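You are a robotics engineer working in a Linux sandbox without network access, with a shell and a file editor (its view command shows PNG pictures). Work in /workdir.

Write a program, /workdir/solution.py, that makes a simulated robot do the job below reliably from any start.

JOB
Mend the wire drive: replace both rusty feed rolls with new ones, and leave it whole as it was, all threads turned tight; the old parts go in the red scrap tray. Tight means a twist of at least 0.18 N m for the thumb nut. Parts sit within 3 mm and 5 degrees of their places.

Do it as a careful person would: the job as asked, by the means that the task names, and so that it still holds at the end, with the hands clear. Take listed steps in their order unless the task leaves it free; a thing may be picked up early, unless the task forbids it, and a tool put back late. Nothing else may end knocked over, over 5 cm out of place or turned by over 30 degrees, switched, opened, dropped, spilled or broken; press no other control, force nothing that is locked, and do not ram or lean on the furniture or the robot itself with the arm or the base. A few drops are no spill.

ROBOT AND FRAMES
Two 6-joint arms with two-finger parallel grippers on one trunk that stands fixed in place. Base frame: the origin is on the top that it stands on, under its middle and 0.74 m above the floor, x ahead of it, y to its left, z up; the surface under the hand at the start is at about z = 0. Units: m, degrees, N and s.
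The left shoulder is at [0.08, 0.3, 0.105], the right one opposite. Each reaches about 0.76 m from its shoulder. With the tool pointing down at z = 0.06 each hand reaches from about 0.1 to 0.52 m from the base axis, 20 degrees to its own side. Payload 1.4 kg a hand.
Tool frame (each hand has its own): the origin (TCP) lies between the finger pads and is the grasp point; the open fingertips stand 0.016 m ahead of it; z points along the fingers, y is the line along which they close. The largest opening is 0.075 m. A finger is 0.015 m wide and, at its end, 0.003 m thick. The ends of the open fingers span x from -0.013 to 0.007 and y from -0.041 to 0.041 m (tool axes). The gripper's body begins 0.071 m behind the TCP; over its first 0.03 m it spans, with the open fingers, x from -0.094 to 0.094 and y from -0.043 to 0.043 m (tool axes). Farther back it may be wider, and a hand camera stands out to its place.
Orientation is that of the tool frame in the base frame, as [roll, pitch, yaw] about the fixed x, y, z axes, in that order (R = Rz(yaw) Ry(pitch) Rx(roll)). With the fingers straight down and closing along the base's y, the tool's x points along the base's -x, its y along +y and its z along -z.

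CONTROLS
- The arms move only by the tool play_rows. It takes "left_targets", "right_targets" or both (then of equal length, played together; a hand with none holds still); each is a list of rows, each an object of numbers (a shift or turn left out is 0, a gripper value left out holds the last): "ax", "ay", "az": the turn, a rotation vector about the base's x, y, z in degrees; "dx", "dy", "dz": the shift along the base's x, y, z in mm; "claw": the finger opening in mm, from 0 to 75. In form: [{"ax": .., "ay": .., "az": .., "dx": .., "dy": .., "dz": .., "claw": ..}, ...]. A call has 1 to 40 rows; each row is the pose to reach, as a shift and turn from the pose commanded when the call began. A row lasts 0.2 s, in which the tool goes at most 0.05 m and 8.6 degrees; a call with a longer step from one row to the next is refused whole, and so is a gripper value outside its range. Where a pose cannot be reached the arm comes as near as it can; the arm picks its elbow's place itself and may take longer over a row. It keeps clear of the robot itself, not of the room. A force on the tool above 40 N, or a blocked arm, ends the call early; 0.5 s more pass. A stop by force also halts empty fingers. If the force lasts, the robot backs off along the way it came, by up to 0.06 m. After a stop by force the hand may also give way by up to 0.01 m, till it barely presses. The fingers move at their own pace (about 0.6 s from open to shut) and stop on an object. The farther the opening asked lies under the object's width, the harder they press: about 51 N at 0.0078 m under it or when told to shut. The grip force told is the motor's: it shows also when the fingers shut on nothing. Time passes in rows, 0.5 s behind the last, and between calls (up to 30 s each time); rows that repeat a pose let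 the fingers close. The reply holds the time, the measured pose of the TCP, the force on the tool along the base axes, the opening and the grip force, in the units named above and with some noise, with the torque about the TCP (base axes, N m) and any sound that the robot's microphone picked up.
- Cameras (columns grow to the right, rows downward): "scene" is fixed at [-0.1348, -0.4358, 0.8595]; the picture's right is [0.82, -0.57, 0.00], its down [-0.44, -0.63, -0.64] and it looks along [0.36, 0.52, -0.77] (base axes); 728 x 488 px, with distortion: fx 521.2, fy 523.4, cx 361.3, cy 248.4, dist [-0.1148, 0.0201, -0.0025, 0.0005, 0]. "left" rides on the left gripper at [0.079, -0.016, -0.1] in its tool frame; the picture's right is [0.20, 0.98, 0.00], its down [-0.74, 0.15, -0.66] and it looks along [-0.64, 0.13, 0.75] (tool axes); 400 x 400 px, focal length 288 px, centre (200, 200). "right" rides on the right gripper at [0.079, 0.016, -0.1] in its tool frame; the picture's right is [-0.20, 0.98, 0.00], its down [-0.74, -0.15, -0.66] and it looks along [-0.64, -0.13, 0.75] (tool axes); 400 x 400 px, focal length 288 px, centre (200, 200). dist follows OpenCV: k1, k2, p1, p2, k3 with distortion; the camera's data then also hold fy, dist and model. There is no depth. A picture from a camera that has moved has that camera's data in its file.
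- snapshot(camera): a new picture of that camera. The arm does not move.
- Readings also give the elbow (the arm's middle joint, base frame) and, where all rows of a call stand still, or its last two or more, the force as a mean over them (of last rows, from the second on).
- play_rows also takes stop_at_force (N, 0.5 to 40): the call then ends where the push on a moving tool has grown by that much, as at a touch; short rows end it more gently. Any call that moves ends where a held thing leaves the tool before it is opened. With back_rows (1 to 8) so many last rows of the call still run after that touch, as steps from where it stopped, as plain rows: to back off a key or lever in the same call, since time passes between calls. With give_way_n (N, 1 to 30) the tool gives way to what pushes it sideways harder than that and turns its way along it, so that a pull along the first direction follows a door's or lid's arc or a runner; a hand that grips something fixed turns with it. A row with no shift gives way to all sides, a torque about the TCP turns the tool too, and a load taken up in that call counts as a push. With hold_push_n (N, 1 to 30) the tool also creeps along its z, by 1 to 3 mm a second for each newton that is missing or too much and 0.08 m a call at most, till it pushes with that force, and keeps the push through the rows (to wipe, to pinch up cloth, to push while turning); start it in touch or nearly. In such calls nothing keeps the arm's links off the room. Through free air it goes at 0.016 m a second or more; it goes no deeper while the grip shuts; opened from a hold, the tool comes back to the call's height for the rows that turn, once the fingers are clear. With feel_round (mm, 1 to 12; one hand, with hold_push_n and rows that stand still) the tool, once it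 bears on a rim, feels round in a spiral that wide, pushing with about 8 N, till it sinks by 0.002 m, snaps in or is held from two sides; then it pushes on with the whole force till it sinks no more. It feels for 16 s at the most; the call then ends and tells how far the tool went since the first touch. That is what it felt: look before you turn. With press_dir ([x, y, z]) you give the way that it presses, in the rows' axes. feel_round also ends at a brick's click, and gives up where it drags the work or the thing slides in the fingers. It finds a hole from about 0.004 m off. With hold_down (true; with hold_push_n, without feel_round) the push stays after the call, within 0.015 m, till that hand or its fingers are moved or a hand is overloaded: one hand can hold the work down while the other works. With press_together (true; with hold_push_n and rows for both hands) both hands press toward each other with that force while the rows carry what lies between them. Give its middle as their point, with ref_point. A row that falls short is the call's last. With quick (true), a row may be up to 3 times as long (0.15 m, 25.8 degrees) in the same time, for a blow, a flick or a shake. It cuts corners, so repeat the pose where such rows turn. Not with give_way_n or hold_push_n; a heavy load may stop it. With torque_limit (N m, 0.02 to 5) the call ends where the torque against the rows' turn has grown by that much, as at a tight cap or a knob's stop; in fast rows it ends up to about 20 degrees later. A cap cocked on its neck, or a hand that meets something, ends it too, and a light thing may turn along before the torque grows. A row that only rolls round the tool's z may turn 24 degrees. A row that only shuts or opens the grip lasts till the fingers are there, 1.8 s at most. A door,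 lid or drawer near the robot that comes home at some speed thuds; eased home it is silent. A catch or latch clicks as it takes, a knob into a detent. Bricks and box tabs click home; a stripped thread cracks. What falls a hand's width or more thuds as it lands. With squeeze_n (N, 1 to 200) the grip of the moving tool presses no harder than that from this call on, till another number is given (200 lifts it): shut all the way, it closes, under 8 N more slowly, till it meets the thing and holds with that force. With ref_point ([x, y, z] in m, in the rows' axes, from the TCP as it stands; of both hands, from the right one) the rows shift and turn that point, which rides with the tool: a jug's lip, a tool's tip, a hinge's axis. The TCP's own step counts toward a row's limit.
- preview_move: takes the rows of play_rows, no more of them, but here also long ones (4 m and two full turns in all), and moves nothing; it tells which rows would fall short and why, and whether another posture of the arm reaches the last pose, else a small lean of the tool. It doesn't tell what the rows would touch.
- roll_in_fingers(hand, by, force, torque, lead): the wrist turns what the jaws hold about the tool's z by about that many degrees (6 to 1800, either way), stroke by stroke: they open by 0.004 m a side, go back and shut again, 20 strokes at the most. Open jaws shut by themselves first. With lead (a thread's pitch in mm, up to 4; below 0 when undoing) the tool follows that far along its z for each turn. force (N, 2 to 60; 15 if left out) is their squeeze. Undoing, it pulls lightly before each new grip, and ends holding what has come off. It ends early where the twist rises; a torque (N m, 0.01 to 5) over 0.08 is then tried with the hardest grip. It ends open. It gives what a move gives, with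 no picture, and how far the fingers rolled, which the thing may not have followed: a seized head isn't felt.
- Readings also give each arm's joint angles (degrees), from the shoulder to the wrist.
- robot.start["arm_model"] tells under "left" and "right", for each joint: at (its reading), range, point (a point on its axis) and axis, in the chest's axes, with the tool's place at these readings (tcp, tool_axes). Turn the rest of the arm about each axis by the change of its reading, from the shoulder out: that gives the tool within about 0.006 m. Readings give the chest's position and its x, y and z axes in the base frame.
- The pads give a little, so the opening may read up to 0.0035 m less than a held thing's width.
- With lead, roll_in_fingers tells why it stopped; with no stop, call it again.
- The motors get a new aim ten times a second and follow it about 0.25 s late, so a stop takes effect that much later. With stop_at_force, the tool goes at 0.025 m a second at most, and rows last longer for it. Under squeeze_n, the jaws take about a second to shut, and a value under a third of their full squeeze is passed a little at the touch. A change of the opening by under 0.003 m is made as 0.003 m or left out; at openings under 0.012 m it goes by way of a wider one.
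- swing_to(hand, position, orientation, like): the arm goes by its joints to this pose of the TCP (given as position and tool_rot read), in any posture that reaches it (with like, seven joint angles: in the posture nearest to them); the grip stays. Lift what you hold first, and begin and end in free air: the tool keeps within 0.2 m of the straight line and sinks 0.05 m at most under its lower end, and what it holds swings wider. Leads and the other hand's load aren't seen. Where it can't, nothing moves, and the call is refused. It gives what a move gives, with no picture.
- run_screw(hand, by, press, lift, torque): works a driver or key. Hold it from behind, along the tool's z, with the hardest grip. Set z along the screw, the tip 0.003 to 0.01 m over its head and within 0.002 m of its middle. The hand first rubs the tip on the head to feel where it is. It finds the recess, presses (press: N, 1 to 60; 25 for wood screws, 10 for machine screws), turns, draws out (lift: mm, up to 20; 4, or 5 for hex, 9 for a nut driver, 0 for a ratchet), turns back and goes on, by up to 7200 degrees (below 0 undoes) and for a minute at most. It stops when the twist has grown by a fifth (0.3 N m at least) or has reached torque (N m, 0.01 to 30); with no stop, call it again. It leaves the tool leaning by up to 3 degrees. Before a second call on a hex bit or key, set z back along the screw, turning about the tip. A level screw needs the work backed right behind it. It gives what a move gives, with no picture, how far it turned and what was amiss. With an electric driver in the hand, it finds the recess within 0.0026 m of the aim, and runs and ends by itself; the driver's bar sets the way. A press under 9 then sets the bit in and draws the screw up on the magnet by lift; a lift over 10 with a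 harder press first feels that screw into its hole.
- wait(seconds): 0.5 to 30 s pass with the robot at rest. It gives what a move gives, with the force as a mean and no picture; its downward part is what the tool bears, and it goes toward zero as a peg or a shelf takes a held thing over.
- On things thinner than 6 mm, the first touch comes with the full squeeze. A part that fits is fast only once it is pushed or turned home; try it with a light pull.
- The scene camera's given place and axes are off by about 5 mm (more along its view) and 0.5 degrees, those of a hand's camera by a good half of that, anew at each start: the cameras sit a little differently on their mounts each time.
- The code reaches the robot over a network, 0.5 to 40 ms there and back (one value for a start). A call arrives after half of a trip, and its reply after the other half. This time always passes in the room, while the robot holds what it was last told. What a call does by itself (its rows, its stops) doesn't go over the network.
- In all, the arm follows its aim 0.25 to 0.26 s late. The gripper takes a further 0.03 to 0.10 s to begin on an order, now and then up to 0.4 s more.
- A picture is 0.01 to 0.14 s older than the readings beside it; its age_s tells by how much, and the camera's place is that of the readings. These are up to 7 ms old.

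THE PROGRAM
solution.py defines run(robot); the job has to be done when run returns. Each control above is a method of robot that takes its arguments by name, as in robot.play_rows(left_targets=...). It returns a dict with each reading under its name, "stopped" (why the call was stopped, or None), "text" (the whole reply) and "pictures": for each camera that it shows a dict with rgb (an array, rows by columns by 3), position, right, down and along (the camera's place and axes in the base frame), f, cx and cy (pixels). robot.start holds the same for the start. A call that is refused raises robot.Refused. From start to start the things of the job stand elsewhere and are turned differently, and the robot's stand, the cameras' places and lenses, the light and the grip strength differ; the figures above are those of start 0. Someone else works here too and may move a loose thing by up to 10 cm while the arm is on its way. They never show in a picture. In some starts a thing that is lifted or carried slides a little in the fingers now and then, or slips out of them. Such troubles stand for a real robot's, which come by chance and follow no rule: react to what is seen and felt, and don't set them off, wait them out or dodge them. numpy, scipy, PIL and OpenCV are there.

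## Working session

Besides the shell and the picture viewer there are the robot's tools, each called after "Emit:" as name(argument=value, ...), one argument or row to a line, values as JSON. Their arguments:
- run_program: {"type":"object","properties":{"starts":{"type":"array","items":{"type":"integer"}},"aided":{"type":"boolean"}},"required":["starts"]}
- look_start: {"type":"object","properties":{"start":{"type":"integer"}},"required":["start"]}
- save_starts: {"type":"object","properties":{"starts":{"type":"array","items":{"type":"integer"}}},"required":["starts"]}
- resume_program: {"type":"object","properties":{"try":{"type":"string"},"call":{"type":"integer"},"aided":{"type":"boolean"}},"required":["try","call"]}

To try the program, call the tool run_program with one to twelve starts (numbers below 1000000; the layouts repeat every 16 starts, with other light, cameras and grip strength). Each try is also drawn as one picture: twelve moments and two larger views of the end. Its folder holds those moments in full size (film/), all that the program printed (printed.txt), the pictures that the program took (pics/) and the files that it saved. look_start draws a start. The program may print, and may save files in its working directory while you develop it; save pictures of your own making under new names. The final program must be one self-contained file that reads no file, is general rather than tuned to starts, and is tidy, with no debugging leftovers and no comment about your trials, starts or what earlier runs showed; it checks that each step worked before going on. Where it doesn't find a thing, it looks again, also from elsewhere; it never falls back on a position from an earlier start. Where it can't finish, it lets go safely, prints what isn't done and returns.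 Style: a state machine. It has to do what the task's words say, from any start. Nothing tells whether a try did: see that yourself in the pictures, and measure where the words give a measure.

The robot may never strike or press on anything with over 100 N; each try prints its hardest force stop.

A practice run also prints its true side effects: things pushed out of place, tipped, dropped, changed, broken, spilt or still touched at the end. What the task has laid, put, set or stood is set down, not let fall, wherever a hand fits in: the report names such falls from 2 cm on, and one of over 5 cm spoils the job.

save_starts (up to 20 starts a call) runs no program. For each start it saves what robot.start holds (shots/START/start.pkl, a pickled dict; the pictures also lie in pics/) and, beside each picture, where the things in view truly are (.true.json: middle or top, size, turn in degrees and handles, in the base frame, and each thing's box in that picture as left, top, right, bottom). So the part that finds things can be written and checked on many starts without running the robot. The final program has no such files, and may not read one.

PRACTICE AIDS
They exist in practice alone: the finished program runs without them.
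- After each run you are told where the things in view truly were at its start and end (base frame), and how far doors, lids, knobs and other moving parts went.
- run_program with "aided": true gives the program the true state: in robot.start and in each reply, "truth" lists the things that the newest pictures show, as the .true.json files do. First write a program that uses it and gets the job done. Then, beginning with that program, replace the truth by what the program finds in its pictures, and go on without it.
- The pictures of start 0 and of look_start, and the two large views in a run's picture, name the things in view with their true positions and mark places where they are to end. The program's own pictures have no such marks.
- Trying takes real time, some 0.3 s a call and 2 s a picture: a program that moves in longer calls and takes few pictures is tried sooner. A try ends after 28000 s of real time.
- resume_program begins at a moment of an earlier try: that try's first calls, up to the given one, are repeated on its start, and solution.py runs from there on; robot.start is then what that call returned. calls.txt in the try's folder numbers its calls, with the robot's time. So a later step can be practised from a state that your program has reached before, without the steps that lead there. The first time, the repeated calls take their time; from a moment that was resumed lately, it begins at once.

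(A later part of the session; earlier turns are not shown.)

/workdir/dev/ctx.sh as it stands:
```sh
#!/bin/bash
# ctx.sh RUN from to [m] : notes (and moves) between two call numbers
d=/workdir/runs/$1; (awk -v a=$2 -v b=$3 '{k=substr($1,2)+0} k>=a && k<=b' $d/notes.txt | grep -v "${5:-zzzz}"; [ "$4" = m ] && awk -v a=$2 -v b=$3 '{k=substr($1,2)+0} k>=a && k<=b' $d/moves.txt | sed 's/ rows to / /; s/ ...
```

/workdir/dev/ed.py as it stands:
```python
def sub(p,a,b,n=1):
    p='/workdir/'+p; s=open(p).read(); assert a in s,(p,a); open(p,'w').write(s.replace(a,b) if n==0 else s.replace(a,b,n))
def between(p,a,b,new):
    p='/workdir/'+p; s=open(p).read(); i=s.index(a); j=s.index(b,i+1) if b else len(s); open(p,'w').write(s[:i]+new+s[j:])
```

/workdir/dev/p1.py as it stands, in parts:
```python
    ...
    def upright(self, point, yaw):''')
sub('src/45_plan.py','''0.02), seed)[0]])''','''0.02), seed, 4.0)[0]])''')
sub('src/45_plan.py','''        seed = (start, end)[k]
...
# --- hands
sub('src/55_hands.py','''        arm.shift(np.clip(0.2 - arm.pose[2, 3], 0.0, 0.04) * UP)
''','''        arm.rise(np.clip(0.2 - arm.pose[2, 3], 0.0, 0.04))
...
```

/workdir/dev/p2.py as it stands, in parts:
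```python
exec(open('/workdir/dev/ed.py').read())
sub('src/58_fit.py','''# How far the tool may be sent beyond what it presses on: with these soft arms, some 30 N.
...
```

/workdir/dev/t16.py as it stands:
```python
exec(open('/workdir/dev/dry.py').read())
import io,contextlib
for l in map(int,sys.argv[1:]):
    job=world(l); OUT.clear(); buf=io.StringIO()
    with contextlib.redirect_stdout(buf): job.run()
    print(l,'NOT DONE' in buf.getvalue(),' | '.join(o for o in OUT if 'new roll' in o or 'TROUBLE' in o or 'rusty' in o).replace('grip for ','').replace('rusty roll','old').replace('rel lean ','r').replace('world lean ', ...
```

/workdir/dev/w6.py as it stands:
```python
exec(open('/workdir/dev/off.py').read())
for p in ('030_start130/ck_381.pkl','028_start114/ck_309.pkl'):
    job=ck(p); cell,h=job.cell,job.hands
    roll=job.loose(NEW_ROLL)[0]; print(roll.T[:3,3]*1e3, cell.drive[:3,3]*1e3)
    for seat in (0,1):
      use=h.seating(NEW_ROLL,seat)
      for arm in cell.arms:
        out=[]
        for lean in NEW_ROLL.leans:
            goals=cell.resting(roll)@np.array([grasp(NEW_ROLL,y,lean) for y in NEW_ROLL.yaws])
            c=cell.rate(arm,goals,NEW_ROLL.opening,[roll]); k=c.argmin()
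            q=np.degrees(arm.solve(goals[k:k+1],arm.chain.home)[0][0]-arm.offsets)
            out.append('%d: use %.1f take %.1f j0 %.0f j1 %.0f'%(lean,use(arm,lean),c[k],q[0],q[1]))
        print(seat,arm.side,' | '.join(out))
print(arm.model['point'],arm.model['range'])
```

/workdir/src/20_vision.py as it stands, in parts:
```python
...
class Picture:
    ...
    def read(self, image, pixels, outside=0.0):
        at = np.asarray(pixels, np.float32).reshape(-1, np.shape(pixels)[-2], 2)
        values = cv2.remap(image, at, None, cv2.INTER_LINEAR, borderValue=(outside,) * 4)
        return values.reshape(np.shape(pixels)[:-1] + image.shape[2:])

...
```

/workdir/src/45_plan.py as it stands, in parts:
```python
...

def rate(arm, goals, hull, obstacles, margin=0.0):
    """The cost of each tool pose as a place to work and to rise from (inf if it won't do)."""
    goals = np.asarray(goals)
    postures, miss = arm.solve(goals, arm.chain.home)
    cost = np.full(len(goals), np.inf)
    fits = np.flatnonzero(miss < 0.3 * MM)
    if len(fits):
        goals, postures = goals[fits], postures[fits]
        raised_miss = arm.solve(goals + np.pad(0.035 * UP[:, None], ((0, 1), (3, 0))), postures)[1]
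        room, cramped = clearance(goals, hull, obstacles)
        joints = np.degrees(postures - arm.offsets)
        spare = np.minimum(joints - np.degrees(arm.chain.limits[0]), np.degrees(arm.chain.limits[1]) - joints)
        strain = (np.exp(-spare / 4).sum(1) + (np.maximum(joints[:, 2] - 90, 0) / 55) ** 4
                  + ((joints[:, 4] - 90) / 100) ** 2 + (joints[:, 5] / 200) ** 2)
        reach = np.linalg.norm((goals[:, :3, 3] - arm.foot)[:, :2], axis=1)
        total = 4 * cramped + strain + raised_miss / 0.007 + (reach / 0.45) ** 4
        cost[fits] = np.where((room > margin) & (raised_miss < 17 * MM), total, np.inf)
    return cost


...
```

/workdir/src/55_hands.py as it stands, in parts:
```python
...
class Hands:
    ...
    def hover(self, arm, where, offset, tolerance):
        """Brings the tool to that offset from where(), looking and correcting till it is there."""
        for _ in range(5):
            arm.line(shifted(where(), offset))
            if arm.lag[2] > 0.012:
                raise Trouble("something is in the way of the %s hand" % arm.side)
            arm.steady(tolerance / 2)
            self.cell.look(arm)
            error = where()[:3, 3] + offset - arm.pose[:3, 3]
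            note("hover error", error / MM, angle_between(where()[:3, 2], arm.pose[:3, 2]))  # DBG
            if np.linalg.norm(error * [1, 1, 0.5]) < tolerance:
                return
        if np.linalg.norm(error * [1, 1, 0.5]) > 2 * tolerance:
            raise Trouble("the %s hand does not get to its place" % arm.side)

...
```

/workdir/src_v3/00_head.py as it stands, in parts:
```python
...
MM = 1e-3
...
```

```bash
cd /workdir; python3 - <<'E'
exec(open('dev/ed.py').read())
sub('src/45_plan.py','''def rate(arm, goals, hull, obstacles, margin=0.0):''','''def past_mast(arm, swings, reach):
    """How near an arm comes to the robot's mast when it is swung inward by swings and reaches that far."""
    foot, ways = np.abs(arm.foot[:2]) * [1, -1], np.c_[np.cos(swings), np.sin(swings)]
    return np.linalg.norm(foot + np.clip(-ways @ foot, 0, reach - 0.05)[:, None] * ways, axis=1)


def rate(arm, goals, hull, obstacles, margin=0.0):''')
sub('src/45_plan.py','''        total = 4 * cramped''','''        strain += np.exp((0.085 - past_mast(arm, postures[:, 0], reach)) / 0.006)
        total = 4 * cramped''')
E
python3 dev/w6.py | head -10 | cut -c1-260; dev/ctx.sh 030_start142 372 398 m "locate" | cut -c1-160
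```

```text
[103.7  65.9  -4.3] [194.7  42.9   0.6]
0 left -25: use 2.1 take inf j0 45 j1 -20 | -15: use 1.5 take inf j0 50 j1 -17 | 0: use 0.9 take inf j0 56 j1 -8 | 10: use 0.9 take inf j0 61 j1 -0 | 20: use 1.0 take 5.0 j0 84 j1 -8 | 30: use 1.1 take 5.5 j0 90 j1 -16 | 40: use 1.3 take 4.8 j0 95 j1 -25
0 right -25: use 2.6 take 4477.4 j0 96 j1 51 | -15: use 2.1 take 36.3 j0 90 j1 47 | 0: use 2.1 take 16.5 j0 89 j1 30 | 10: use 1.4 take inf j0 84 j1 24 | 20: use 1.4 take 6.2 j0 87 j1 24 | 30: use 1.5 take 120.1 j0 91 j1 29 | 40: use 1.6 take inf j0 83 j1 2
1 left -25: use 2.5 take inf j0 45 j1 -20 | -15: use 1.8 take inf j0 50 j1 -17 | 0: use 1.1 take inf j0 56 j1 -8 | 10: use 1.0 take inf j0 61 j1 -0 | 20: use 1.0 take 5.0 j0 84 j1 -8 | 30: use 1.1 take 5.5 j0 90 j1 -16 | 40: use 1.4 take 4.8 j0 95 j1 -25
1 right -25: use 2.2 take 4477.4 j0 96 j1 51 | -15: use 1.8 take 36.3 j0 90 j1 47 | 0: use 1.1 take 16.5 j0 89 j1 30 | 10: use 1.1 take inf j0 84 j1 24 | 20: use 1.1 take 6.2 j0 87 j1 24 | 30: use 1.2 take 120.1 j0 91 j1 29 | 40: use 1.3 take inf j0 83 j1 2
[102.6  69.4  -4.4] [191.8  47.9  -0.1]
0 left -25: use 2.2 take inf j0 52 j1 -20 | -15: use 1.5 take inf j0 57 j1 -16 | 0: use 0.9 take inf j0 63 j1 -9 | 10: use 0.9 take inf j0 67 j1 -3 | 20: use 1.0 take 5.2 j0 83 j1 -7 | 30: use 1.2 take 5.3 j0 91 j1 -9 | 40: use 1.3 take 4.7 j0 94 j1 -24
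0 right -25: use 2.8 take 4770.7 j0 95 j1 51 | -15: use 2.1 take 40.9 j0 90 j1 47 | 0: use 2.1 take 18.5 j0 89 j1 30 | 10: use 1.4 take inf j0 83 j1 24 | 20: use 1.4 take 6.7 j0 87 j1 24 | 30: use 1.5 take 133.6 j0 91 j1 29 | 40: use 1.5 take inf j0 88 j1 3
1 left -25: use 2.6 take inf j0 52 j1 -20 | -15: use 1.8 take inf j0 57 j1 -16 | 0: use 1.1 take inf j0 63 j1 -9 | 10: use 1.0 take inf j0 67 j1 -3 | 20: use 1.1 take 5.2 j0 83 j1 -7 | 30: use 1.1 take 5.3 j0 91 j1 -9 | 40: use 1.4 take 4.7 j0 94 j1 -24
1 right -25: use 2.4 take 4770.7 j0 95 j1 51 | -15: use 1.8 take 40.9 j0 90 j1 47 | 0: use 1.1 take 18.5 j0 89 j1 30 | 10: use 1.1 take inf j0 83 j1 24 | 20: use 1.1 take 6.7 j0 87 j1 24 | 30: use 1.2 take 133.6 j0 91 j1 29 | 40: use 1.3 take inf j0 88 j1 3
#372 r 1 [-0.4 0.1 -2.4 0. 0. -0. ] | p [302.1 -31.2 127.4] j [48.2 18.6 81.3 70.8 80.7 -40. ] w 38.9 F [-2.6, -3.2, -2.2]
#373 r 1 [0. -1.2 0. -0. 0. -0.2] | p [302.6 -32.2 126.7] j [48. 18.6 81.4 70.8 80.7 -40. ] w 38.9 F [-1.8, -1.4, -2.1]
#374 grip 0.74 80 [-0.1 -0. 0.1 -0. -0.1 -0. ]
#374 drive 0.73 271 jump [0.1 -0.1 -0.3 0.1 -0. 0. ]
#374 hover error [-0.6 -0.5 -1.1] 0.11469819021671783
#375 r 1 [-0.2 0. -0.2 -0.1 0.1 0.1] | p [302.3 -31.9 126.7] j [48.1 18.6 81.4 70.8 80.7 -40. ] w 38.9 F [0.3, -0.3, -0.2]
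#376 r 1 [-0.2 -0.6 0. -0.1 0.1 -0.1] | p [300.9 -32.8 124.6] j [48.1 18.5 81.9 70.6 80.7 -40. ] w 38.9 F [1.5, 1.0, 0.7]
#377 r 1 [0.9 0.1 0. 0.2 -0.2 -0.1] | p [301.2 -33. 124.5] j [48.1 18.6 81.9 70.6 80.7 -40. ] w 38.9 F [-1.0, -1.0, -2.4]
#378 r 1 [0.6 0.3 0. 0.2 -0.2 -0. ] | p [302.2 -31.9 124.8] j [48.1 18.5 82. 70.2 80.7 -39.6] w 38.9 F [2.1, 1.6, 0.1]
#379 r 1 [-0.1 -0.6 0. -0.1 0.1 0.3] | p [303.1 -32.9 124.4] j [47.9 18.5 82.1 70.2 80.6 -40.1] w 38.9 F [2.9, 5.9, 2.9]
#380 r 1 [-0.9 0.2 0. -0.1 -0. 0.1] | p [302.4 -32.1 124.3] j [48. 18.5 82.1 70.2 80.7 -40. ] w 38.9 F [1.6, 2.0, -0.7]
#381 grip 0.73 80 [0.2 0. -0.2 0.1 0.1 -0. ]
#381 drive 0.72 268 jump [0.3 -0.1 0.2 0. 0. 0.1]
#381 hover error [-0.4 -0.1 1.4] 0.14622862371227255
#382 r 1 [-0.1 0.4 0.1 0.1 0.1 0. ] | p [302. -31.8 124.3] j [48.1 18.5 82.1 70.2 80.7 -40. ] w 38.9 F [1.6, 1.6, 0.4]
#383 r 1 [-0. -0.3 0. 0. 0.1 -0.1] | p [302.4 -32.1 124.3] j [48. 18.5 82.1 70.2 80.7 -40. ] w 38.9 F [1.2, 1.4, -0.2]
#384 r 1 [-0.3 -0.1 0. 0. 0. -0. ] | p [302.3 -32.1 124.3] j [48.1 18.5 82.1 70.2 80.7 -40. ] w 38.9 F [1.4, 2.4, -0.2]
#385 grip 0.74 81 [-0. -0. 0.1 -0. 0. 0. ]
#385 drive 0.73 268 jump [0. -0. 0. 0. -0. 0.]
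#385 hover error [-0.4 -0.1 1.5] 0.11313213978143279
#386 r 1 [-0.1 -0. 0.1 -0. -0. 0. ] | p [302.4 -32.3 124.3] j [48. 18.5 82.1 70.2 80.7 -40. ] w 38.9 F [1.5, 1.4, 1.2]
#387 r 1 [-0.4 0.1 0. 0. 0. -0. ] | p [302.4 -32.3 124.3] j [48. 18.5 82.1 70.2 80.7 -40. ] w 38.9 F [0.5, 1.7, -0.1]
#388 r 1 [-0.4 0.1 0. 0. 0. -0. ] | p [302.4 -32.3 124.2] j [48. 18.5 82.1 70.2 80.7 -40. ] w 38.9 F [1.7, 1.6, -0.1]
#389 r 1 [-0.4 0.1 0. 0. 0. -0. ] | p [302.4 -32.3 124.2] j [48. 18.5 82.2 70.2 80.7 -40. ] w 38.9 F [1.6, 2.8, -0.1]
#390 r 1 [-0.4 0.1 0. 0. 0. -0. ] | p [301.5 -31.7 124. ] j [48.2 18.5 82.2 70.2 80.7 -40. ] w 38.9 F [5.0, 3.2, 2.2]
#391 r 1 [0.3 -0.4 0. 0. 0. -0.1] | p [300.6 -32.1 122.7] j [48.2 18.5 82.5 70. 80.7 -39.6] w 38.9 F [1.7, 1.9, 0.7]
#392 grip 0.73 82 [0.1 0. -0.2 0.1 0.2 -0. ]
#392 drive 0.71 251 jump [0.3 -0.6 0. 0.1 0. 0.1]
#392 hover error [0.8 0.3 3. ] 0.3067669652870186
#392 TROUBLE ROLL_ON the right hand does not get to its place
#392 STATE RECOVER t=563 cpu=54
#393 r 1 [-1.3 0.1 -3.1 -0.1 0.1 -0.2] | p [300.1 -32.1 121.7] j [48.3 18.1 83.2 69.4 80.7 -39.5] w 38.9 F [-2.8, -5.0, -3.8]
#394 r 3 [0. 0. 0. -0. 0. 0. 0.] | p [300.3 -32.3 121.8] j [48.2 18.1 83.2 69.4 80.7 -39.6] w 38.9 F [1.2, 1.1, 0.5]
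#395 pull from z 117.5 rose 7.7 lag [-0.6 -0. -2.2] 0.0389
#395 r 1 [-0.1 -0.1 9. 0. -0. -0. ] | p [299.9 -32.2 129.5] j [48.3 18.1 81.4 71.1 80.7 -39.5] w 38.9 F [-1.6, -2.8, -2.7]
#396 r 6 [-0.4 -0.4 40. 0. -0. -0. ] | p [298.9 -34. 171.8] j [48.2 19.1 70.5 80.9 80.7 -39.6] w 38.9 F [-3.7, -3.5, -3.1]
#397 grip 0.73 78 [-0.1 -0. 0.2 -0. -0.1 -0. ]
#397 drive 0.73 231 jump [-0.4 0.4 -0.1 -0. -0.1 0. ]
#397 STATE PUT_ASIDE t=568 cpu=55
#397 park new roll [340. -480. 0.] -32.60297342158505 tilt 0
#398 r 23 [48.5 -442. -110. 0.3 2.5 -122.1] | p [345.4 -473.9 65.8] j [-32.6 13.6 102.1 52.7 87.9 1.5] w 38.9 F [1.0, -2.1, 1.7]
```

```bash
cd /workdir; python3 - <<'E'
exec(open('dev/ed.py').read())
sub('src/55_hands.py','''            if np.linalg.norm(error * [1, 1, 0.5]) < tolerance:
                return
        if np.linalg.norm(error * [1, 1, 0.5]) > 2 * tolerance:
''','''            miss = max(np.linalg.norm(error[:2]) / tolerance, abs(error[2]) / (3 * MM))
            if miss < 1:
                return
        if miss > 2:
''')
E
timeout 550 python3 dev/t16.py 2 8 11 2>&1 | tail -12 | cut -c1-200; dev/mk.sh
```

```text
2 False old 3.7 (left, r0, w0, h-90) | old 3.8 (left, r10, w10, h-70) | new roll 6.8 (left, r25, w2, h-70) | new roll 6.5 (left, r30, w30, h-10)
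8 False old 3.8 (left, r0, w0, h-90) | old 4.1 (left, r10, w10, h-70) | new roll 4.6 (right, r30, w30, h-240) | new roll 4.6 (right, r10, w10, h-220)
11 False old 3.6 (left, r0, w0, h-80) | old 3.6 (left, r10, w10, h-70) | new roll 3.9 (left, r10, w10, h-90) | new roll 10.2 (right, r15, w15, h-40)
```

Emit:
run_program(
  starts=[143,144,145,146,147,149,150,152,154,155,157,162],
)

```text
start 143: the program ran to its end; ended at 1024 s after 656 calls; force stops 0; side effects: none; picture: runs/031_start143/film.png
truly, at the start (base frame, m): new feed roll middle [0.418, -0.259, 0.006], turned -73.0 degrees; new feed roll middle [0.118, -0.153, 0.006], turned -52.0 degrees; roll guard middle [0.288, 0.0, 0.111], turned -90.0 degrees; scrap top [0.37, 0.3, 0.004], turned -90.0 degrees; red scrap tray middle [0.37, 0.3, 0.015], turned -90.0 degrees; peg board middle [0.3, -0.27, 0.01], turned -90.0 degrees; leaflet middle [0.66, -0.102, 0.133], turned -90.0 degrees
truly, at the end (base frame, m): roll guard middle [0.288, 0.0, 0.111], turned -90.0 degrees; rusty feed roll middle [0.369, 0.265, 0.01], turned -81.0 degrees; rusty feed roll middle [0.368, 0.331, 0.01], turned -71.0 degrees; scrap top [0.37, 0.3, 0.004], turned -90.0 degrees; red scrap tray middle [0.37, 0.3, 0.015], turned -90.0 degrees; peg board middle [0.3, -0.27, 0.01], turned -90.0 degrees
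done: rusty rolls in the tray, 2 of 2
done: new rolls on their shafts, 2 of 2
done: thumb nuts tight, 2 of 2
done: guard clicked home, 1 of 1

start 144: the program ran to its end; ended at 1017 s after 671 calls; force stops 0; side effects: none; picture: runs/031_start144/film.png
truly, at the start (base frame, m): new feed roll middle [0.147, -0.223, 0.006], turned -41.0 degrees; new feed roll middle [0.163, -0.049, 0.006], turned 6.0 degrees; roll guard middle [0.238, 0.0, 0.111], turned -90.0 degrees; rusty feed roll middle [0.254, 0.033, 0.096], turned -90.0 degrees; rusty feed roll middle [0.254, -0.033, 0.096], turned -90.0 degrees; scrap top [0.32, 0.3, 0.004], turned -90.0 degrees; red scrap tray middle [0.32, 0.3, 0.015], turned -90.0 degrees; peg board middle [0.25, -0.27, 0.01], turned -90.0 degrees; leaflet middle [0.625, 0.11, 0.133], turned -100.0 degrees
truly, at the end (base frame, m): new feed roll middle [0.254, -0.033, 0.096], turned 47.0 degrees; roll guard middle [0.238, 0.0, 0.111], turned -90.0 degrees; rusty feed roll middle [0.319, 0.338, 0.01], turned 59.0 degrees; rusty feed roll middle [0.321, 0.27, 0.01], turned -78.0 degrees; scrap top [0.32, 0.3, 0.004], turned -90.0 degrees; red scrap tray middle [0.32, 0.3, 0.015], turned -90.0 degrees; peg board middle [0.25, -0.27, 0.01], turned -90.0 degrees
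GUARD_OFF: stopped in row 7 (left hand): the held thing left the tool; the commanded pose is now the measured one
done: rusty rolls in the tray, 2 of 2
done: new rolls on their shafts, 2 of 2
done: thumb nuts tight, 2 of 2
done: guard clicked home, 1 of 1

start 145: the program ran to its end; ended at 1212 s after 850 calls; force stops 0; side effects: none; picture: runs/031_start145/film.png
truly, at the start (base frame, m): new feed roll middle [0.433, -0.29, 0.006], turned 124.0 degrees; new feed roll middle [0.286, -0.463, 0.006], turned -33.0 degrees; roll guard middle [0.288, -0.05, 0.111], turned -90.0 degrees; scrap top [0.37, 0.25, 0.004], turned -90.0 degrees; red scrap tray middle [0.37, 0.25, 0.015], turned -90.0 degrees; peg board middle [0.3, -0.32, 0.01], turned -90.0 degrees; leaflet middle [0.67, -0.036, 0.133], turned -96.0 degrees
truly, at the end (base frame, m): roll guard middle [0.288, -0.05, 0.111], turned -90.0 degrees; rusty feed roll middle [0.377, 0.292, 0.01], turned -12.0 degrees; rusty feed roll middle [0.376, 0.22, 0.01], turned -72.0 degrees; scrap top [0.37, 0.252, 0.004], turned -90.0 degrees; peg board middle [0.3, -0.32, 0.01], turned -90.0 degrees; red scrap tray middle [0.37, 0.252, 0.015], turned -90.0 degrees
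done: rusty rolls in the tray, 2 of 2
done: new rolls on their shafts, 2 of 2
done: thumb nuts tight, 2 of 2
done: guard clicked home, 1 of 1

start 146: the program ran to its end; ended at 1224 s after 752 calls; force stops 0; side effects: none; picture: runs/031_start146/film.png
truly, at the start (base frame, m): new feed roll middle [0.278, -0.081, 0.013], turned -5.0 degrees; new feed roll middle [0.101, 0.072, 0.006], turned 56.0 degrees; roll guard middle [0.188, 0.05, 0.111], turned -90.0 degrees; scrap top [0.27, 0.35, 0.004], turned -90.0 degrees; red scrap tray middle [0.27, 0.35, 0.015], turned -90.0 degrees; peg board middle [0.278, -0.174, 0.01], turned -67.0 degrees; leaflet middle [0.554, 0.157, 0.133], turned -88.0 degrees
truly, at the end (base frame, m): roll guard middle [0.188, 0.05, 0.111], turned -90.0 degrees; rusty feed roll middle [0.27, 0.381, 0.01], turned 59.0 degrees; rusty feed roll middle [0.268, 0.321, 0.01], turned 21.0 degrees; scrap top [0.27, 0.35, 0.004], turned -90.0 degrees; red scrap tray middle [0.27, 0.35, 0.015], turned -90.0 degrees; peg board middle [0.282, -0.172, 0.01], turned -69.0 degrees
done: rusty rolls in the tray, 2 of 2
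done: new rolls on their shafts, 2 of 2
done: thumb nuts tight, 2 of 2
done: guard clicked home, 1 of 1

start 147: the program ran to its end; ended at 1080 s after 695 calls; force stops 0; side effects: none; picture: runs/031_start147/film.png
truly, at the start (base frame, m): new feed roll middle [0.427, -0.239, 0.006], turned 134.0 degrees; new feed roll middle [0.227, -0.132, 0.006], turned -162.0 degrees; roll guard middle [0.288, 0.0, 0.111], turned -90.0 degrees; scrap top [0.37, 0.3, 0.004], turned -90.0 degrees; red scrap tray middle [0.37, 0.3, 0.015], turned -90.0 degrees; peg board middle [0.3, -0.27, 0.01], turned -90.0 degrees; leaflet middle [0.628, 0.013, 0.133], turned -105.0 degrees
truly, at the end (base frame, m): roll guard middle [0.288, 0.0, 0.111], turned -90.0 degrees; rusty feed roll middle [0.369, 0.272, 0.01], turned -59.0 degrees; rusty feed roll middle [0.368, 0.329, 0.01], turned 53.0 degrees; scrap top [0.37, 0.3, 0.004], turned -90.0 degrees; red scrap tray middle [0.37, 0.3, 0.015], turned -90.0 degrees; peg board middle [0.3, -0.27, 0.01], turned -90.0 degrees
GUARD_OFF: stopped in row 14 (left hand): the held thing left the tool; the commanded pose is now the measured one
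ROLL_ON: the new roll is not where it was
done: rusty rolls in the tray, 2 of 2
done: new rolls on their shafts, 2 of 2
done: thumb nuts tight, 2 of 2
done: guard clicked home, 1 of 1

start 149: the program ran to its end; ended at 1147 s after 719 calls; force stops 0; side effects: none; picture: runs/031_start149/film.png
truly, at the start (base frame, m): new feed roll middle [0.274, -0.376, 0.006], turned -124.0 degrees; new feed roll middle [0.457, -0.363, 0.014], turned -132.0 degrees; thumb nut middle [0.304, -0.067, 0.111], turned -90.0 degrees; thumb nut middle [0.304, -0.133, 0.111], turned -90.0 degrees; roll guard middle [0.288, -0.1, 0.111], turned -90.0 degrees; rusty feed roll middle [0.304, -0.067, 0.096], turned -90.0 degrees; rusty feed roll middle [0.304, -0.133, 0.096], turned -90.0 degrees; scrap top [0.37, 0.2, 0.004], turned -90.0 degrees; peg board middle [0.409, -0.344, 0.01], turned -83.0 degrees; red scrap tray middle [0.37, 0.2, 0.015], turned -90.0 degrees; leaflet middle [0.609, 0.008, 0.133], turned -72.0 degrees
truly, at the end (base frame, m): new feed roll middle [0.304, -0.067, 0.096], turned 11.0 degrees; new feed roll middle [0.304, -0.133, 0.096], turned -53.0 degrees; thumb nut middle [0.304, -0.133, 0.11], turned 19.0 degrees; thumb nut middle [0.304, -0.067, 0.11], turned 30.0 degrees; roll guard middle [0.288, -0.1, 0.111], turned -90.0 degrees; rusty feed roll middle [0.369, 0.232, 0.01], turned -80.0 degrees; rusty feed roll middle [0.37, 0.171, 0.01], turned -111.0 degrees; scrap top [0.37, 0.2, 0.004], turned -90.0 degrees; peg board middle [0.409, -0.344, 0.01], turned -83.0 degrees; red scrap tray middle [0.37, 0.2, 0.015], turned -90.0 degrees
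ROLL_ON: the new roll is not where it was
done: rusty rolls in the tray, 2 of 2
done: new rolls on their shafts, 2 of 2
done: thumb nuts tight, 2 of 2
done: guard clicked home, 1 of 1

start 150: the program ran to its end; ended at 1189 s after 805 calls; force stops 0; side effects: none; picture: runs/031_start150/film.png
truly, at the start (base frame, m): new feed roll middle [0.21, -0.126, 0.006], turned -48.0 degrees; new feed roll middle [0.46, -0.191, 0.006], turned -32.0 degrees; roll guard middle [0.288, -0.1, 0.111], turned -90.0 degrees; scrap top [0.37, 0.2, 0.004], turned -90.0 degrees; red scrap tray middle [0.37, 0.2, 0.015], turned -90.0 degrees; peg board middle [0.3, -0.37, 0.01], turned -90.0 degrees; leaflet middle [0.671, -0.204, 0.133], turned -86.0 degrees
truly, at the end (base frame, m): roll guard middle [0.288, -0.1, 0.111], turned -90.0 degrees; rusty feed roll middle [0.368, 0.229, 0.01], turned -60.0 degrees; rusty feed roll middle [0.369, 0.17, 0.01], turned -109.0 degrees; scrap top [0.37, 0.2, 0.004], turned -90.0 degrees; peg board middle [0.3, -0.37, 0.01], turned -90.0 degrees; red scrap tray middle [0.37, 0.2, 0.015], turned -90.0 degrees
GUARD_ON: the guard does not go down on its seat
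done: rusty rolls in the tray, 2 of 2
done: new rolls on their shafts, 2 of 2
done: thumb nuts tight, 2 of 2
done: guard clicked home, 1 of 1

start 152: the program ran to its end; ended at 972 s after 638 calls; force stops 0; side effects: none; picture: runs/031_start152/film.png
truly, at the start (base frame, m): new feed roll middle [0.297, -0.144, 0.006], turned -52.0 degrees; new feed roll middle [0.086, -0.119, 0.006], turned 172.0 degrees; roll guard middle [0.188, 0.0, 0.111], turned -90.0 degrees; scrap top [0.27, 0.3, 0.004], turned -90.0 degrees; red scrap tray middle [0.27, 0.3, 0.015], turned -90.0 degrees; peg board middle [0.2, -0.27, 0.01], turned -90.0 degrees; leaflet middle [0.552, 0.015, 0.133], turned -94.0 degrees
truly, at the end (base frame, m): roll guard middle [0.188, 0.0, 0.111], turned -90.0 degrees; rusty feed roll middle [0.27, 0.332, 0.01], turned -54.0 degrees; rusty feed roll middle [0.271, 0.269, 0.01], turned -83.0 degrees; scrap top [0.27, 0.3, 0.004], turned -90.0 degrees; red scrap tray middle [0.27, 0.3, 0.015], turned -90.0 degrees; peg board middle [0.2, -0.27, 0.01], turned -90.0 degrees
done: rusty rolls in the tray, 2 of 2
done: new rolls on their shafts, 2 of 2
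done: thumb nuts tight, 2 of 2
done: guard clicked home, 1 of 1

start 154: the program ran to its end; ended at 1098 s after 665 calls; force stops 0; side effects: none; picture: runs/031_start154/film.png
truly, at the start (base frame, m): new feed roll middle [0.183, -0.173, 0.006], turned -104.0 degrees; new feed roll middle [0.427, -0.313, 0.006], turned 27.0 degrees; roll guard middle [0.288, -0.1, 0.111], turned -90.0 degrees; rusty feed roll middle [0.304, -0.067, 0.096], turned -90.0 degrees; rusty feed roll middle [0.304, -0.133, 0.096], turned -90.0 degrees; scrap top [0.37, 0.2, 0.004], turned -90.0 degrees; red scrap tray middle [0.37, 0.2, 0.015], turned -90.0 degrees; peg board middle [0.3, -0.37, 0.01], turned -90.0 degrees; leaflet middle [0.617, -0.047, 0.133], turned -93.0 degrees
truly, at the end (base frame, m): new feed roll middle [0.304, -0.133, 0.096], turned -141.0 degrees; new feed roll middle [0.304, -0.067, 0.096], turned 98.0 degrees; roll guard middle [0.288, -0.1, 0.111], turned -90.0 degrees; rusty feed roll middle [0.369, 0.229, 0.01], turned -74.0 degrees; rusty feed roll middle [0.374, 0.167, 0.01], turned -68.0 degrees; scrap top [0.37, 0.2, 0.004], turned -90.0 degrees; peg board middle [0.3, -0.37, 0.01], turned -90.0 degrees; red scrap tray middle [0.37, 0.2, 0.015], turned -90.0 degrees
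done: rusty rolls in the tray, 2 of 2
done: new rolls on their shafts, 2 of 2
done: thumb nuts tight, 2 of 2
done: guard clicked home, 1 of 1

start 155: the program ran to its end; ended at 948 s after 633 calls; force stops 0; side effects: none; picture: runs/031_start155/film.png
truly, at the start (base frame, m): new feed roll middle [0.114, -0.105, 0.006], turned 7.0 degrees; new feed roll middle [0.336, 0.03, 0.006], turned -165.0 degrees; roll guard middle [0.188, 0.1, 0.111], turned -90.0 degrees; scrap top [0.27, 0.4, 0.004], turned -90.0 degrees; red scrap tray middle [0.27, 0.4, 0.015], turned -90.0 degrees; peg board middle [0.2, -0.17, 0.01], turned -90.0 degrees; leaflet middle [0.54, 0.025, 0.133], turned -82.0 degrees
truly, at the end (base frame, m): roll guard middle [0.188, 0.1, 0.111], turned -90.0 degrees; rusty feed roll middle [0.272, 0.432, 0.01], turned -11.0 degrees; rusty feed roll middle [0.269, 0.37, 0.01], turned 31.0 degrees; scrap top [0.27, 0.4, 0.004], turned -90.0 degrees; red scrap tray middle [0.27, 0.4, 0.015], turned -90.0 degrees; peg board middle [0.2, -0.17, 0.01], turned -90.0 degrees
done: rusty rolls in the tray, 2 of 2
done: new rolls on their shafts, 2 of 2
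done: thumb nuts tight, 2 of 2
done: guard clicked home, 1 of 1

start 157: the program ran to its end; ended at 1012 s after 668 calls; force stops 0; side effects: none; picture: runs/031_start157/film.png
truly, at the start (base frame, m): new feed roll middle [0.357, -0.3, 0.018], turned -49.0 degrees; new feed roll middle [0.393, -0.416, 0.006], turned -117.0 degrees; roll guard middle [0.288, -0.1, 0.111], turned -90.0 degrees; scrap top [0.37, 0.2, 0.004], turned -90.0 degrees; peg board middle [0.322, -0.291, 0.01], turned -130.0 degrees; red scrap tray middle [0.37, 0.2, 0.015], turned -90.0 degrees; leaflet middle [0.629, -0.021, 0.133], turned -88.0 degrees
truly, at the end (base frame, m): roll guard middle [0.288, -0.1, 0.111], turned -90.0 degrees; rusty feed roll middle [0.369, 0.23, 0.01], turned -18.0 degrees; rusty feed roll middle [0.371, 0.169, 0.01], turned -109.0 degrees; scrap top [0.37, 0.2, 0.004], turned -90.0 degrees; peg board middle [0.322, -0.291, 0.01], turned -130.0 degrees; red scrap tray middle [0.37, 0.2, 0.015], turned -90.0 degrees
NUT_OFF: the spot for the thumb nut is not free
done: rusty rolls in the tray, 2 of 2
done: new rolls on their shafts, 2 of 2
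done: thumb nuts tight, 2 of 2
done: guard clicked home, 1 of 1

start 162: the program ran to its end; ended at 1008 s after 660 calls; force stops 0; side effects: none; picture: runs/031_start162/film.png
truly, at the start (base frame, m): new feed roll middle [0.278, -0.081, 0.013], turned -5.0 degrees; new feed roll middle [0.101, 0.072, 0.006], turned 56.0 degrees; roll guard middle [0.188, 0.05, 0.111], turned -90.0 degrees; rusty feed roll middle [0.204, 0.083, 0.096], turned -90.0 degrees; rusty feed roll middle [0.204, 0.017, 0.096], turned -90.0 degrees; scrap top [0.27, 0.35, 0.004], turned -90.0 degrees; red scrap tray middle [0.27, 0.35, 0.015], turned -90.0 degrees; peg board middle [0.278, -0.174, 0.01], turned -67.0 degrees; leaflet middle [0.554, 0.157, 0.133], turned -88.0 degrees
truly, at the end (base frame, m): new feed roll middle [0.204, 0.017, 0.096], turned -87.0 degrees; new feed roll middle [0.204, 0.083, 0.096], turned -11.0 degrees; roll guard middle [0.188, 0.05, 0.111], turned -90.0 degrees; rusty feed roll middle [0.27, 0.381, 0.01], turned -21.0 degrees; rusty feed roll middle [0.27, 0.321, 0.01], turned 34.0 degrees; scrap top [0.27, 0.35, 0.004], turned -90.0 degrees; red scrap tray middle [0.27, 0.35, 0.015], turned -90.0 degrees; peg board middle [0.278, -0.174, 0.01], turned -67.0 degrees
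done: rusty rolls in the tray, 2 of 2
done: new rolls on their shafts, 2 of 2
done: thumb nuts tight, 2 of 2
done: guard clicked home, 1 of 1
```

```bash
cd /workdir; n=$(grep "TROUBLE GUARD_ON" runs/031_start150/notes.txt | sed 's/^#\([0-9]*\).*/\1/'); m=$(grep "STATE GUARD_ON" runs/031_start150/notes.txt | head -1| sed 's/^#\([0-9]*\).*/\1/'); echo $m $n; dev/ctx.sh 031_start150 $m $((n+70)) - "locate\|lower z" | cut -c1-120 | head -90
```

```text
601 707
#601 STATE GUARD_ON t=933 cpu=99
#601 grip for guard 0.9856044206640274 ('right', 'rel lean 20', 'world lean 20', 'heading -92', 0.05)
#608 hover error [-0.2 0.7 -0.7] 0.24783500262922084
#609 down lag [-0.5 -1.2 0.4]
#612 down lag then [-0.3 0.2 -1.5]
#615 lifted lag [-0.7 1. -3.8] 0.0492
#616 grip 0.83 263 [1.2 -0.7 -0.9 -0.4 0.1 -0.3]
#618 grip 0.83 264 [0.2 -0.6 -0.2 -0.5 0.1 -0.1]
#618 drive 0.77 152 jump [1.3 -0.3 0.1 0.1 0.3 -0.1]
#622 grip 0.82 267 [-0.1 0.2 0. 0.1 -0.1 0. ]
#622 drive 0.73 80 jump [0.1 0.2 -0.1 -0. 0. -0. ]
#622 hover error [-0.2 -0.4 0.7] 0.4947873896880575
#628 left [0.3 1.3 24.1]
#631 grip 0.83 268 [-0. 0.1 0. 0. -0. 0. ]
#631 drive 0.70 72 jump [0.1 0.2 0.2 -0. 0. -0.1]
#631 left [1.5 1.6 23.4]
#634 grip 0.83 269 [-0. 0. 0. 0. 0. 0.]
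#634 drive 0.73 79 jump [-0.1 0.1 0. -0. -0. -0. ]
#634 left [2.4 1.8 23.4]
#637 grip 0.83 266 [0. -0. -0. -0. 0. -0.]
#637 drive 0.73 91 jump [-0. -0. -0.2 -0. -0. 0. ]
#637 left [3.9 2.5 23.4]
#640 grip 0.83 268 [-0. -0. 0. -0. 0. -0.]
#640 drive 0.73 99 jump [-0.3 -0.5 -0. 0.1 -0.1 0. ]
#640 left [4.6 2.5 24. ]
#643 grip 0.83 268 [0. 0. -0. 0. -0. 0.]
#643 drive 0.73 93 jump [0.3 0.3 0.1 -0.1 0.1 -0. ]
#647 grip 0.83 263 [0.1 -0.3 -0. -0.2 0.2 -0.1]
#647 drive 0.77 148 jump [0.4 -0.2 0.2 0.1 0.1 0. ]
#653 grip 0.83 267 [-0.1 0.3 0. 0.2 -0.1 0.1]
#653 drive 0.71 80 jump [0.3 0.3 0.1 -0. 0.1 -0.1]
#653 hover error [-0.2 -0.4 0.6] 0.20170119370872416
#659 left [-0.1 0.2 23. ]
#662 grip 0.83 267 [-0. -0. 0. 0. 0. 0.]
#662 drive 0.72 85 jump [-0.6 -0.5 -0.2 0.1 -0.1 0.1]
#662 left [2.5 1.3 23.6]
#665 grip 0.83 268 [-0. 0. 0. 0. -0. 0.]
#665 drive 0.72 95 jump [0.3 0.7 0. -0.1 0.1 -0. ]
#665 left [4.3 1.4 23.8]
#668 grip 0.83 268 [0. -0. -0. -0. 0. 0.]
#668 drive 0.74 99 jump [-0.2 -0.7 -0.1 0.1 -0.1 0. ]
#668 left [4.5 2.3 24.1]
#671 grip 0.83 268 [0. 0. -0. 0. -0. 0.]
#671 drive 0.74 103 jump [-0.2 -0.1 0.1 0. -0. 0. ]
#671 left [5.4 2.3 23.8]
#674 grip 0.83 268 [-0. 0. 0. 0. -0. 0.]
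#674 drive 0.71 89 jump [0.1 0.1 0.1 -0. 0. -0. ]
#678 grip 0.83 263 [0.1 -0.3 -0. -0.2 0.1 -0.1]
#678 drive 0.77 145 jump [1. 0.5 -0.2 -0.1 0.2 -0.1]
#685 grip 0.83 267 [-0.1 0.2 0. 0.2 -0.1 0.1]
#685 drive 0.73 79 jump [0.2 0. 0.1 0. 0. -0.1]
#685 hover error [-0.3 -0.4 0.8] 0.20455567787944942
#690 left [-0.4 0.3 23.2]
#693 grip 0.83 268 [-0. 0. 0. 0. 0. 0.]
#693 drive 0.71 82 jump [-0.7 -0.3 -0.2 0. -0.1 0. ]
#693 left [2.4 0.7 23.6]
#696 grip 0.83 268 [-0. -0. 0. -0. 0. 0.]
#696 drive 0.72 96 jump [-0.2 -0.3 -0. 0.1 -0. 0. ]
#696 left [4.2 1.4 23.8]
#699 grip 0.83 268 [0. -0.1 -0. -0. 0. -0. ]
#699 drive 0.74 105 jump [0.2 0.3 -0. -0.1 0. -0. ]
#699 left [5.5 1. 23.7]
#702 grip 0.83 268 [-0. 0. 0. 0. 0. 0.]
#702 drive 0.74 108 jump [0.1 0.2 -0.1 -0. 0. -0. ]
#702 left [6.8 0.3 23.3]
#705 grip 0.83 268 [-0. -0. -0. -0. -0. -0.]
#705 drive 0.73 104 jump [0.2 -0. 0. 0. 0. -0. ]
#707 TROUBLE GUARD_ON the guard does not go down on its seat
#707 STATE RECOVER t=1073 cpu=121
#711 grip 0.80 253 [0. -0.2 -0. -0.2 0.2 -0.1]
#711 drive 0.76 199 jump [0.6 0.4 -0.3 -0.1 0.1 -0.1]
#711 STATE PUT_ASIDE t=1076 cpu=122
#711 park guard [220. -560. 0.] -91.19491289938033 tilt 0
#713 grip 0.82 266 [-0.2 0.3 0.1 0.3 -0.1 0.1]
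#720 set down at [220. -559.9 1.5]
#724 STATE GUARD_ON t=1095 cpu=125
#724 grip for guard 0.9901691170762057 ('right', 'rel lean 20', 'world lean 20', 'heading -92', 0.05)
#731 hover error [-0.5 0.5 -0.6] 0.19972776027096284
#732 down lag [0. -0.5 1.4]
#734 down lag then [0.3 0.6 -0.9]
#737 lifted lag [-1.4 2.5 -6.2] 0.0492
#738 grip 0.83 267 [0.1 -0.4 -0.2 -0.4 0.2 -0.2]
#740 grip 0.84 265 [0.2 -0.5 -0.2 -0.4 0.1 -0.1]
#740 drive 0.77 151 jump [0.7 -0.7 0.1 0.2 0.2 0. ]
#747 grip 0.84 269 [-0. 0.1 0. 0.1 -0.1 0. ]
#747 drive 0.73 84 jump [0.4 0.7 0.2 -0.1 0.1 -0.1]
#747 hover error [0.3 -2.4 -0.8] 0.1280484158272978
#754 grip 0.83 269 [-0. 0.1 0. 0. -0. 0. ]
#754 drive 0.72 82 jump [-0.3 -0.4 -0. 0.1 -0.1 0. ]
#754 hover error [0.3 0.2 0.6] 0.2792191731247167
```

```bash
cd /workdir; dev/ctx.sh 031_start150 754 790 - "locate\|grip 0\|drive 0" | cut -c1-110 | head -30; python3 - <<'E'
import glob,re,numpy as np
for d in sorted(glob.glob('/workdir/runs/0[23]*')):
    if int(d.split('/')[-1][:3])<28: continue
    L=open(d+'/notes.txt').read().splitlines(); st=None; out=[]; g=''
    for l in L:
        if ' STATE ' in l: st=l.split()[2]
        if st=='GUARD_ON' and 'grip for guard' in l: g=re.sub(r"[',()]|rel lean |world lean \d+|heading ",'',l.split(' ',5)[5])[:14]
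        if st=='GUARD_ON' and l.split()[1]=='left': out.append(re.sub(' +',' ',l.split('left ')[1]))
    print(d.split('/')[-1][9:],g,len(out),out[0] if len(out)>1 else '',out[-1])
E
```

```text
#754 hover error [0.3 0.2 0.6] 0.2792191731247167
#755 lower z 170.4 lag [0.2 1.2 0.9] F [1.2, -0.2, 0.3]
#756 lower z 168.9 lag [-0.3 0.1 1.3] F [1.1, 1.3, -0.5]
#757 lower z 167.1 lag [-0.4 -0.2 1.5] F [0.6, 0.9, 1.2]
#758 lower z 165.1 lag [-1.3 0.5 1.5] F [2.3, 2.1, 1.9]
#759 lower z 162.3 lag [-0.6 -0.1 0.8] F [0.8, 0.7, 0.9]
#760 lower z 161.0 lag [-0.2 -0.1 1.5] F [-0.1, 0.7, 1.1]
#761 lower z 158.9 lag [-0.5 0.1 1.4] F [1.8, 1.3, 1.4]
#762 lower z 156.1 lag [-0.5 -0.3 0.6] F [1.0, 1.0, 0.2]
#763 lower z 154.4 lag [-0.5 0.1 0.8] F [0.7, -1.0, -0.5]
#764 lower z 152.2 lag [0.2 -0.7 0.7] F [0.6, 1.7, 0.3]
#765 lower z 150.0 lag [0.1 -0.4 0.5] F [1.8, 1.4, 0.9]
#766 lower z 148.1 lag [0.4 -0.8 0.6] F [1.9, 2.3, 1.5]
#767 lower z 145.2 lag [-0.5 -0.3 -0.4] F [1.1, 0.6, 2.7]
#768 lower z 144.9 lag [-0.7 -0.6 1.4] F [1.1, 1.5, 2.4]
#769 lower z 144.1 lag [-0.3 -1.2 2.6] F [-3.4, -0.9, -1.2]
#770 lower z 144.1 lag [-0.7 -1. 4.6] F [0.7, 0.3, 4.9]
#771 lower z 144.0 lag [-1. -0.9 6.4] F [1.8, 0.5, 6.4]
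#771 left [-0.8 -1.3 0.6]
#775 STATE PRESS_GUARD t=1144 cpu=131
#775 press with right 0.5473710262903291 9.999999999999998 40.0
#785 hover error [-0.2 0.1 -1.2] 0.4051200890479937
#786 press [1.2 1.1 7.9] lag [0.7 0.9 3.3] [0.8, 1.3, 2.2] [-0.1 0. 0. ]
#787 press [1.9 0.5 4.4] lag [1.4 0.3 3.3] [-3.0, -1.4, -1.2] [-0.1 0. -0.1]
#788 press [1.1 0.7 1.5] lag [0.5 0.6 3.9] [1.3, 2.6, 2.7] [-0.1 0. -0.1]
#789 press [1.1 0.4 1.3] lag [0.6 0.3 7.2] [1.9, 1.7, 5.4] [-0.1 0. -0. ]
#790 press [0.8 0.6 1. ] lag [0.3 0.5 10.4] [0.4, 1.2, 6.3] [-0.2 0. -0. ]
100 left 20  90 0. 3 [ 0.7 1.5 22.9] [-1. 0.9 1. ]
101 right 20  -89  1  [-1.1 -0.8 0.4]
102 right 20  -93  1  [-0.7 -1.1 1.2]
103 left 20  -14 0 1  [-0.4 0.5 0.8]
104 right 20  -75  1  [-1.5 -0.6 1.3]
105 right 20  -73  1  [-0.7 -0.8 1.6]
106 right 20  -93  1  [-0.6 -0.8 0.3]
107 left 20  89 0. 1  [-0.7 0.5 0.9]
108 right 20  -90  2 [ 0.5 -0.6 23.4] [ 0.2 -1.2 1.3]
112 left 20  89 0. 2 [-0.2 0.5 23.2] [-1.6 1.3 1.3]
113 right 20  6 0. 1  [-0.8 -1.1 0.7]
114 left 20  88 0. 1  [-0.6 0.4 0.9]
115 left 20  85 0. 1  [-0.4 0.5 0.3]
116 left 20  89 0. 1  [-1.6 -0.6 1.3]
117 right 20  -89  1  [-1.5 -0.4 0.3]
118 right 20  -67  1  [-1.3 -0.8 0.4]
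119 left 20  -13 0 2 [ 0.4 0.4 23.6] [-1.2 1.5 1.2]
120 left 20  82 0. 2 [-0.1 0.5 22.9] [-0.1 1.1 1.5]
121 right 20  -78  6 [-0.7 -0.3 22.9] [-1.5 -0.4 0.5]
122 right 20  -89  1  [-1.1 -0.2 0.5]
123 left 20  89 0. 1  [-0.5 0.9 0.5]
125 right 20  -92  2 [-0.1 -0.4 23. ] [-0.4 -0.6 1.3]
126 left 20  84 0. 1  [-0.4 0.1 1.4]
127 right 20  -85  1  [-0.7 -0.8 0.7]
128 left 20  89 0. 1  [-0.4 0.6 0.3]
129 right 20  5 0. 1  [-0.3 -0.5 1. ]
130 left 20  87 0. 1  [-0.8 0.4 1.1]
131 left 20  85 0. 1  [0.1 1.6 0.9]
132 left 20  90 0. 1  [-0.4 0.1 1.1]
133 right 20  -90  1  [-1. -0.4 0.8]
135 left 20  -13 0 2 [-1. -0.7 23. ] [-2.2 0.7 1.2]
136 right 20  -74  1  [-0.1 -0.9 1. ]
137 right 20  -75  2 [ 0.2 0.5 23.4] [-1. -0.3 0.8]
139 left 20  90 0. 1  [-1. 0.8 1. ]
140 right 20  -90  1  [-0.2 -0.8 0.4]
142 left 20  84 0. 1  [-1.7 0.1 0.5]
143 left 20  -270  1  [-0.4 0.3 0.9]
144 left 20  88 0. 1  [-0.5 -0.3 0.2]
145 right 20  7 0. 1  [-0.9 -1.1 1. ]
146 left 20  88 0. 1  [-1.3 0.6 1. ]
147 left 20  86 0. 1  [-0.3 0.6 0.5]
149 right 20  -89  1  [-1.5 -0. 0.7]
150 right 20  -92  16 [ 0.3 1.3 24.1] [-0.8 -1.3 0.6]
152 right 20  -70  1  [-0. -0.8 0.9]
154 right 20  7 0. 1  [-0.6 -0.4 0.7]
155 left 20  90 0. 2 [-0.8 0.1 22.3] [-0.7 1.7 0.9]
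157 right 20  -91  1  [-0.1 -0.9 1.5]
162 right 20  -67  1  [-0.2 -0.8 1.1]
```

```bash
cd /workdir; python3 - <<'E'
import glob,re,numpy as np,collections
C=collections.Counter(); fin={'left':[], 'right':[]}
for d in sorted(glob.glob('/workdir/runs/0[23]*')):
    if int(d.split('/')[-1][:3])<28: continue
    L=open(d+'/notes.txt').read().splitlines(); st=None; out=[]; side=None
    for l in L:
        if ' STATE ' in l:
            if st=='ROLL_ON' and out:
                C[len(out)]+=1; fin[side].append(out[-1])
                if len(out)>3: print(d[-3:],side,[list(o) for o in out])
            st=l.split()[2]; out=[]
        if 'grip for' in l and "('" in l: side=l.split("('")[1].split("'")[0]
        if st=='ROLL_ON' and l.split()[1]=='left': out.append([float(x) for x in l.split('[')[1].split(']')[0].split()])
print(C); print({k:(np.mean(v,0).round(2),np.std(v,0).round(2),len(v)) for k,v in fin.items()})
E
dev/ctx.sh 031_start121 1 1 >/dev/null 2>&1; grep -h " left \[" runs/029_start121/notes.txt | tail -6; grep -B8 -A3 "TROUBLE" runs/031_start157/notes.txt | cut -c1-110
```

```text
102 right [[0.6, 1.3, 9.6], [-0.8, 3.3, 10.0], [-1.9, 2.2, 9.8], [-1.0, 3.3, 10.1], [-1.6, 1.2, 10.0]]
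128 right [[-1.0, 1.2, 9.2], [-0.9, 4.8, 9.9], [-0.2, 5.4, 10.0], [-0.1, 5.0, 9.9], [-0.0, 5.7, 10.1], [0.1, -1.0, -1.0]]
139 right [[-0.8, 1.0, 9.5], [-1.6, 1.9, 10.0], [-1.5, 2.9, 10.1], [-1.4, 2.5, 10.2], [-1.2, 3.5, 10.3], [-0.3, 0.2, -0.2]]
150 right [[-1.2, -0.1, 9.3], [0.3, -2.4, 9.5], [1.1, -2.8, 9.7], [0.8, -3.4, 9.4], [1.2, -3.5, 9.4], [0.2, 0.8, -1.5]]
Counter({1: 78, 2: 13, 6: 3, 5: 1, 3: 1})
{'left': (array([ 0.39, -0.73, -0.94]), array([0.35, 0.42, 0.49]), 27), 'right': (array([ 0.29,  0.51, -0.9 ]), array([0.54, 0.62, 1.37]), 69)}
#639 left [-0.7 -0.3 22.9]
#642 left [ 0.1 -0.5 23. ]
#645 left [-0.2 -0.6 22.9]
#648 left [ 0.3 -0.6 22.9]
#651 left [ 0.3 -0.3 23. ]
#677 left [-1.5 -0.4  0.5]
#136 lifted lag [-0.5 -1.   0.3] 0.027
#137 grip 0.80 26 [ 0.4 -0.  -0.8  0.  -0.8  0. ]
#137 drive 0.65 248 jump [-0.2 -0.7  0.3  0.1  0.1  0.1]
#137 park thumb nut [ 280. -380.    0.] -21.77615223928365 tilt 0
#140 grip 0.80 26 [ 0.1  0.  -0.1 -0.  -0.2  0. ]
#140 locate new roll 0.84 44 at [ 345.5 -296.2   11.9] tilt 0
#140 locate new roll 0.85 26 at [ 379.  -414.3    2.9] tilt 0
#140 locate peg board 0.71 54 at [ 305.7 -287.3    9.4] tilt 1
#140 TROUBLE NUT_OFF the spot for the thumb nut is not free
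#140 STATE RECOVER t=273 cpu=37
#144 grip 0.81 26 [-0.  -0.   0.  -0.  -0.1 -0. ]
#144 locate new roll 0.79 64 at [ 343.1 -296.3   13.3] tilt 0
```

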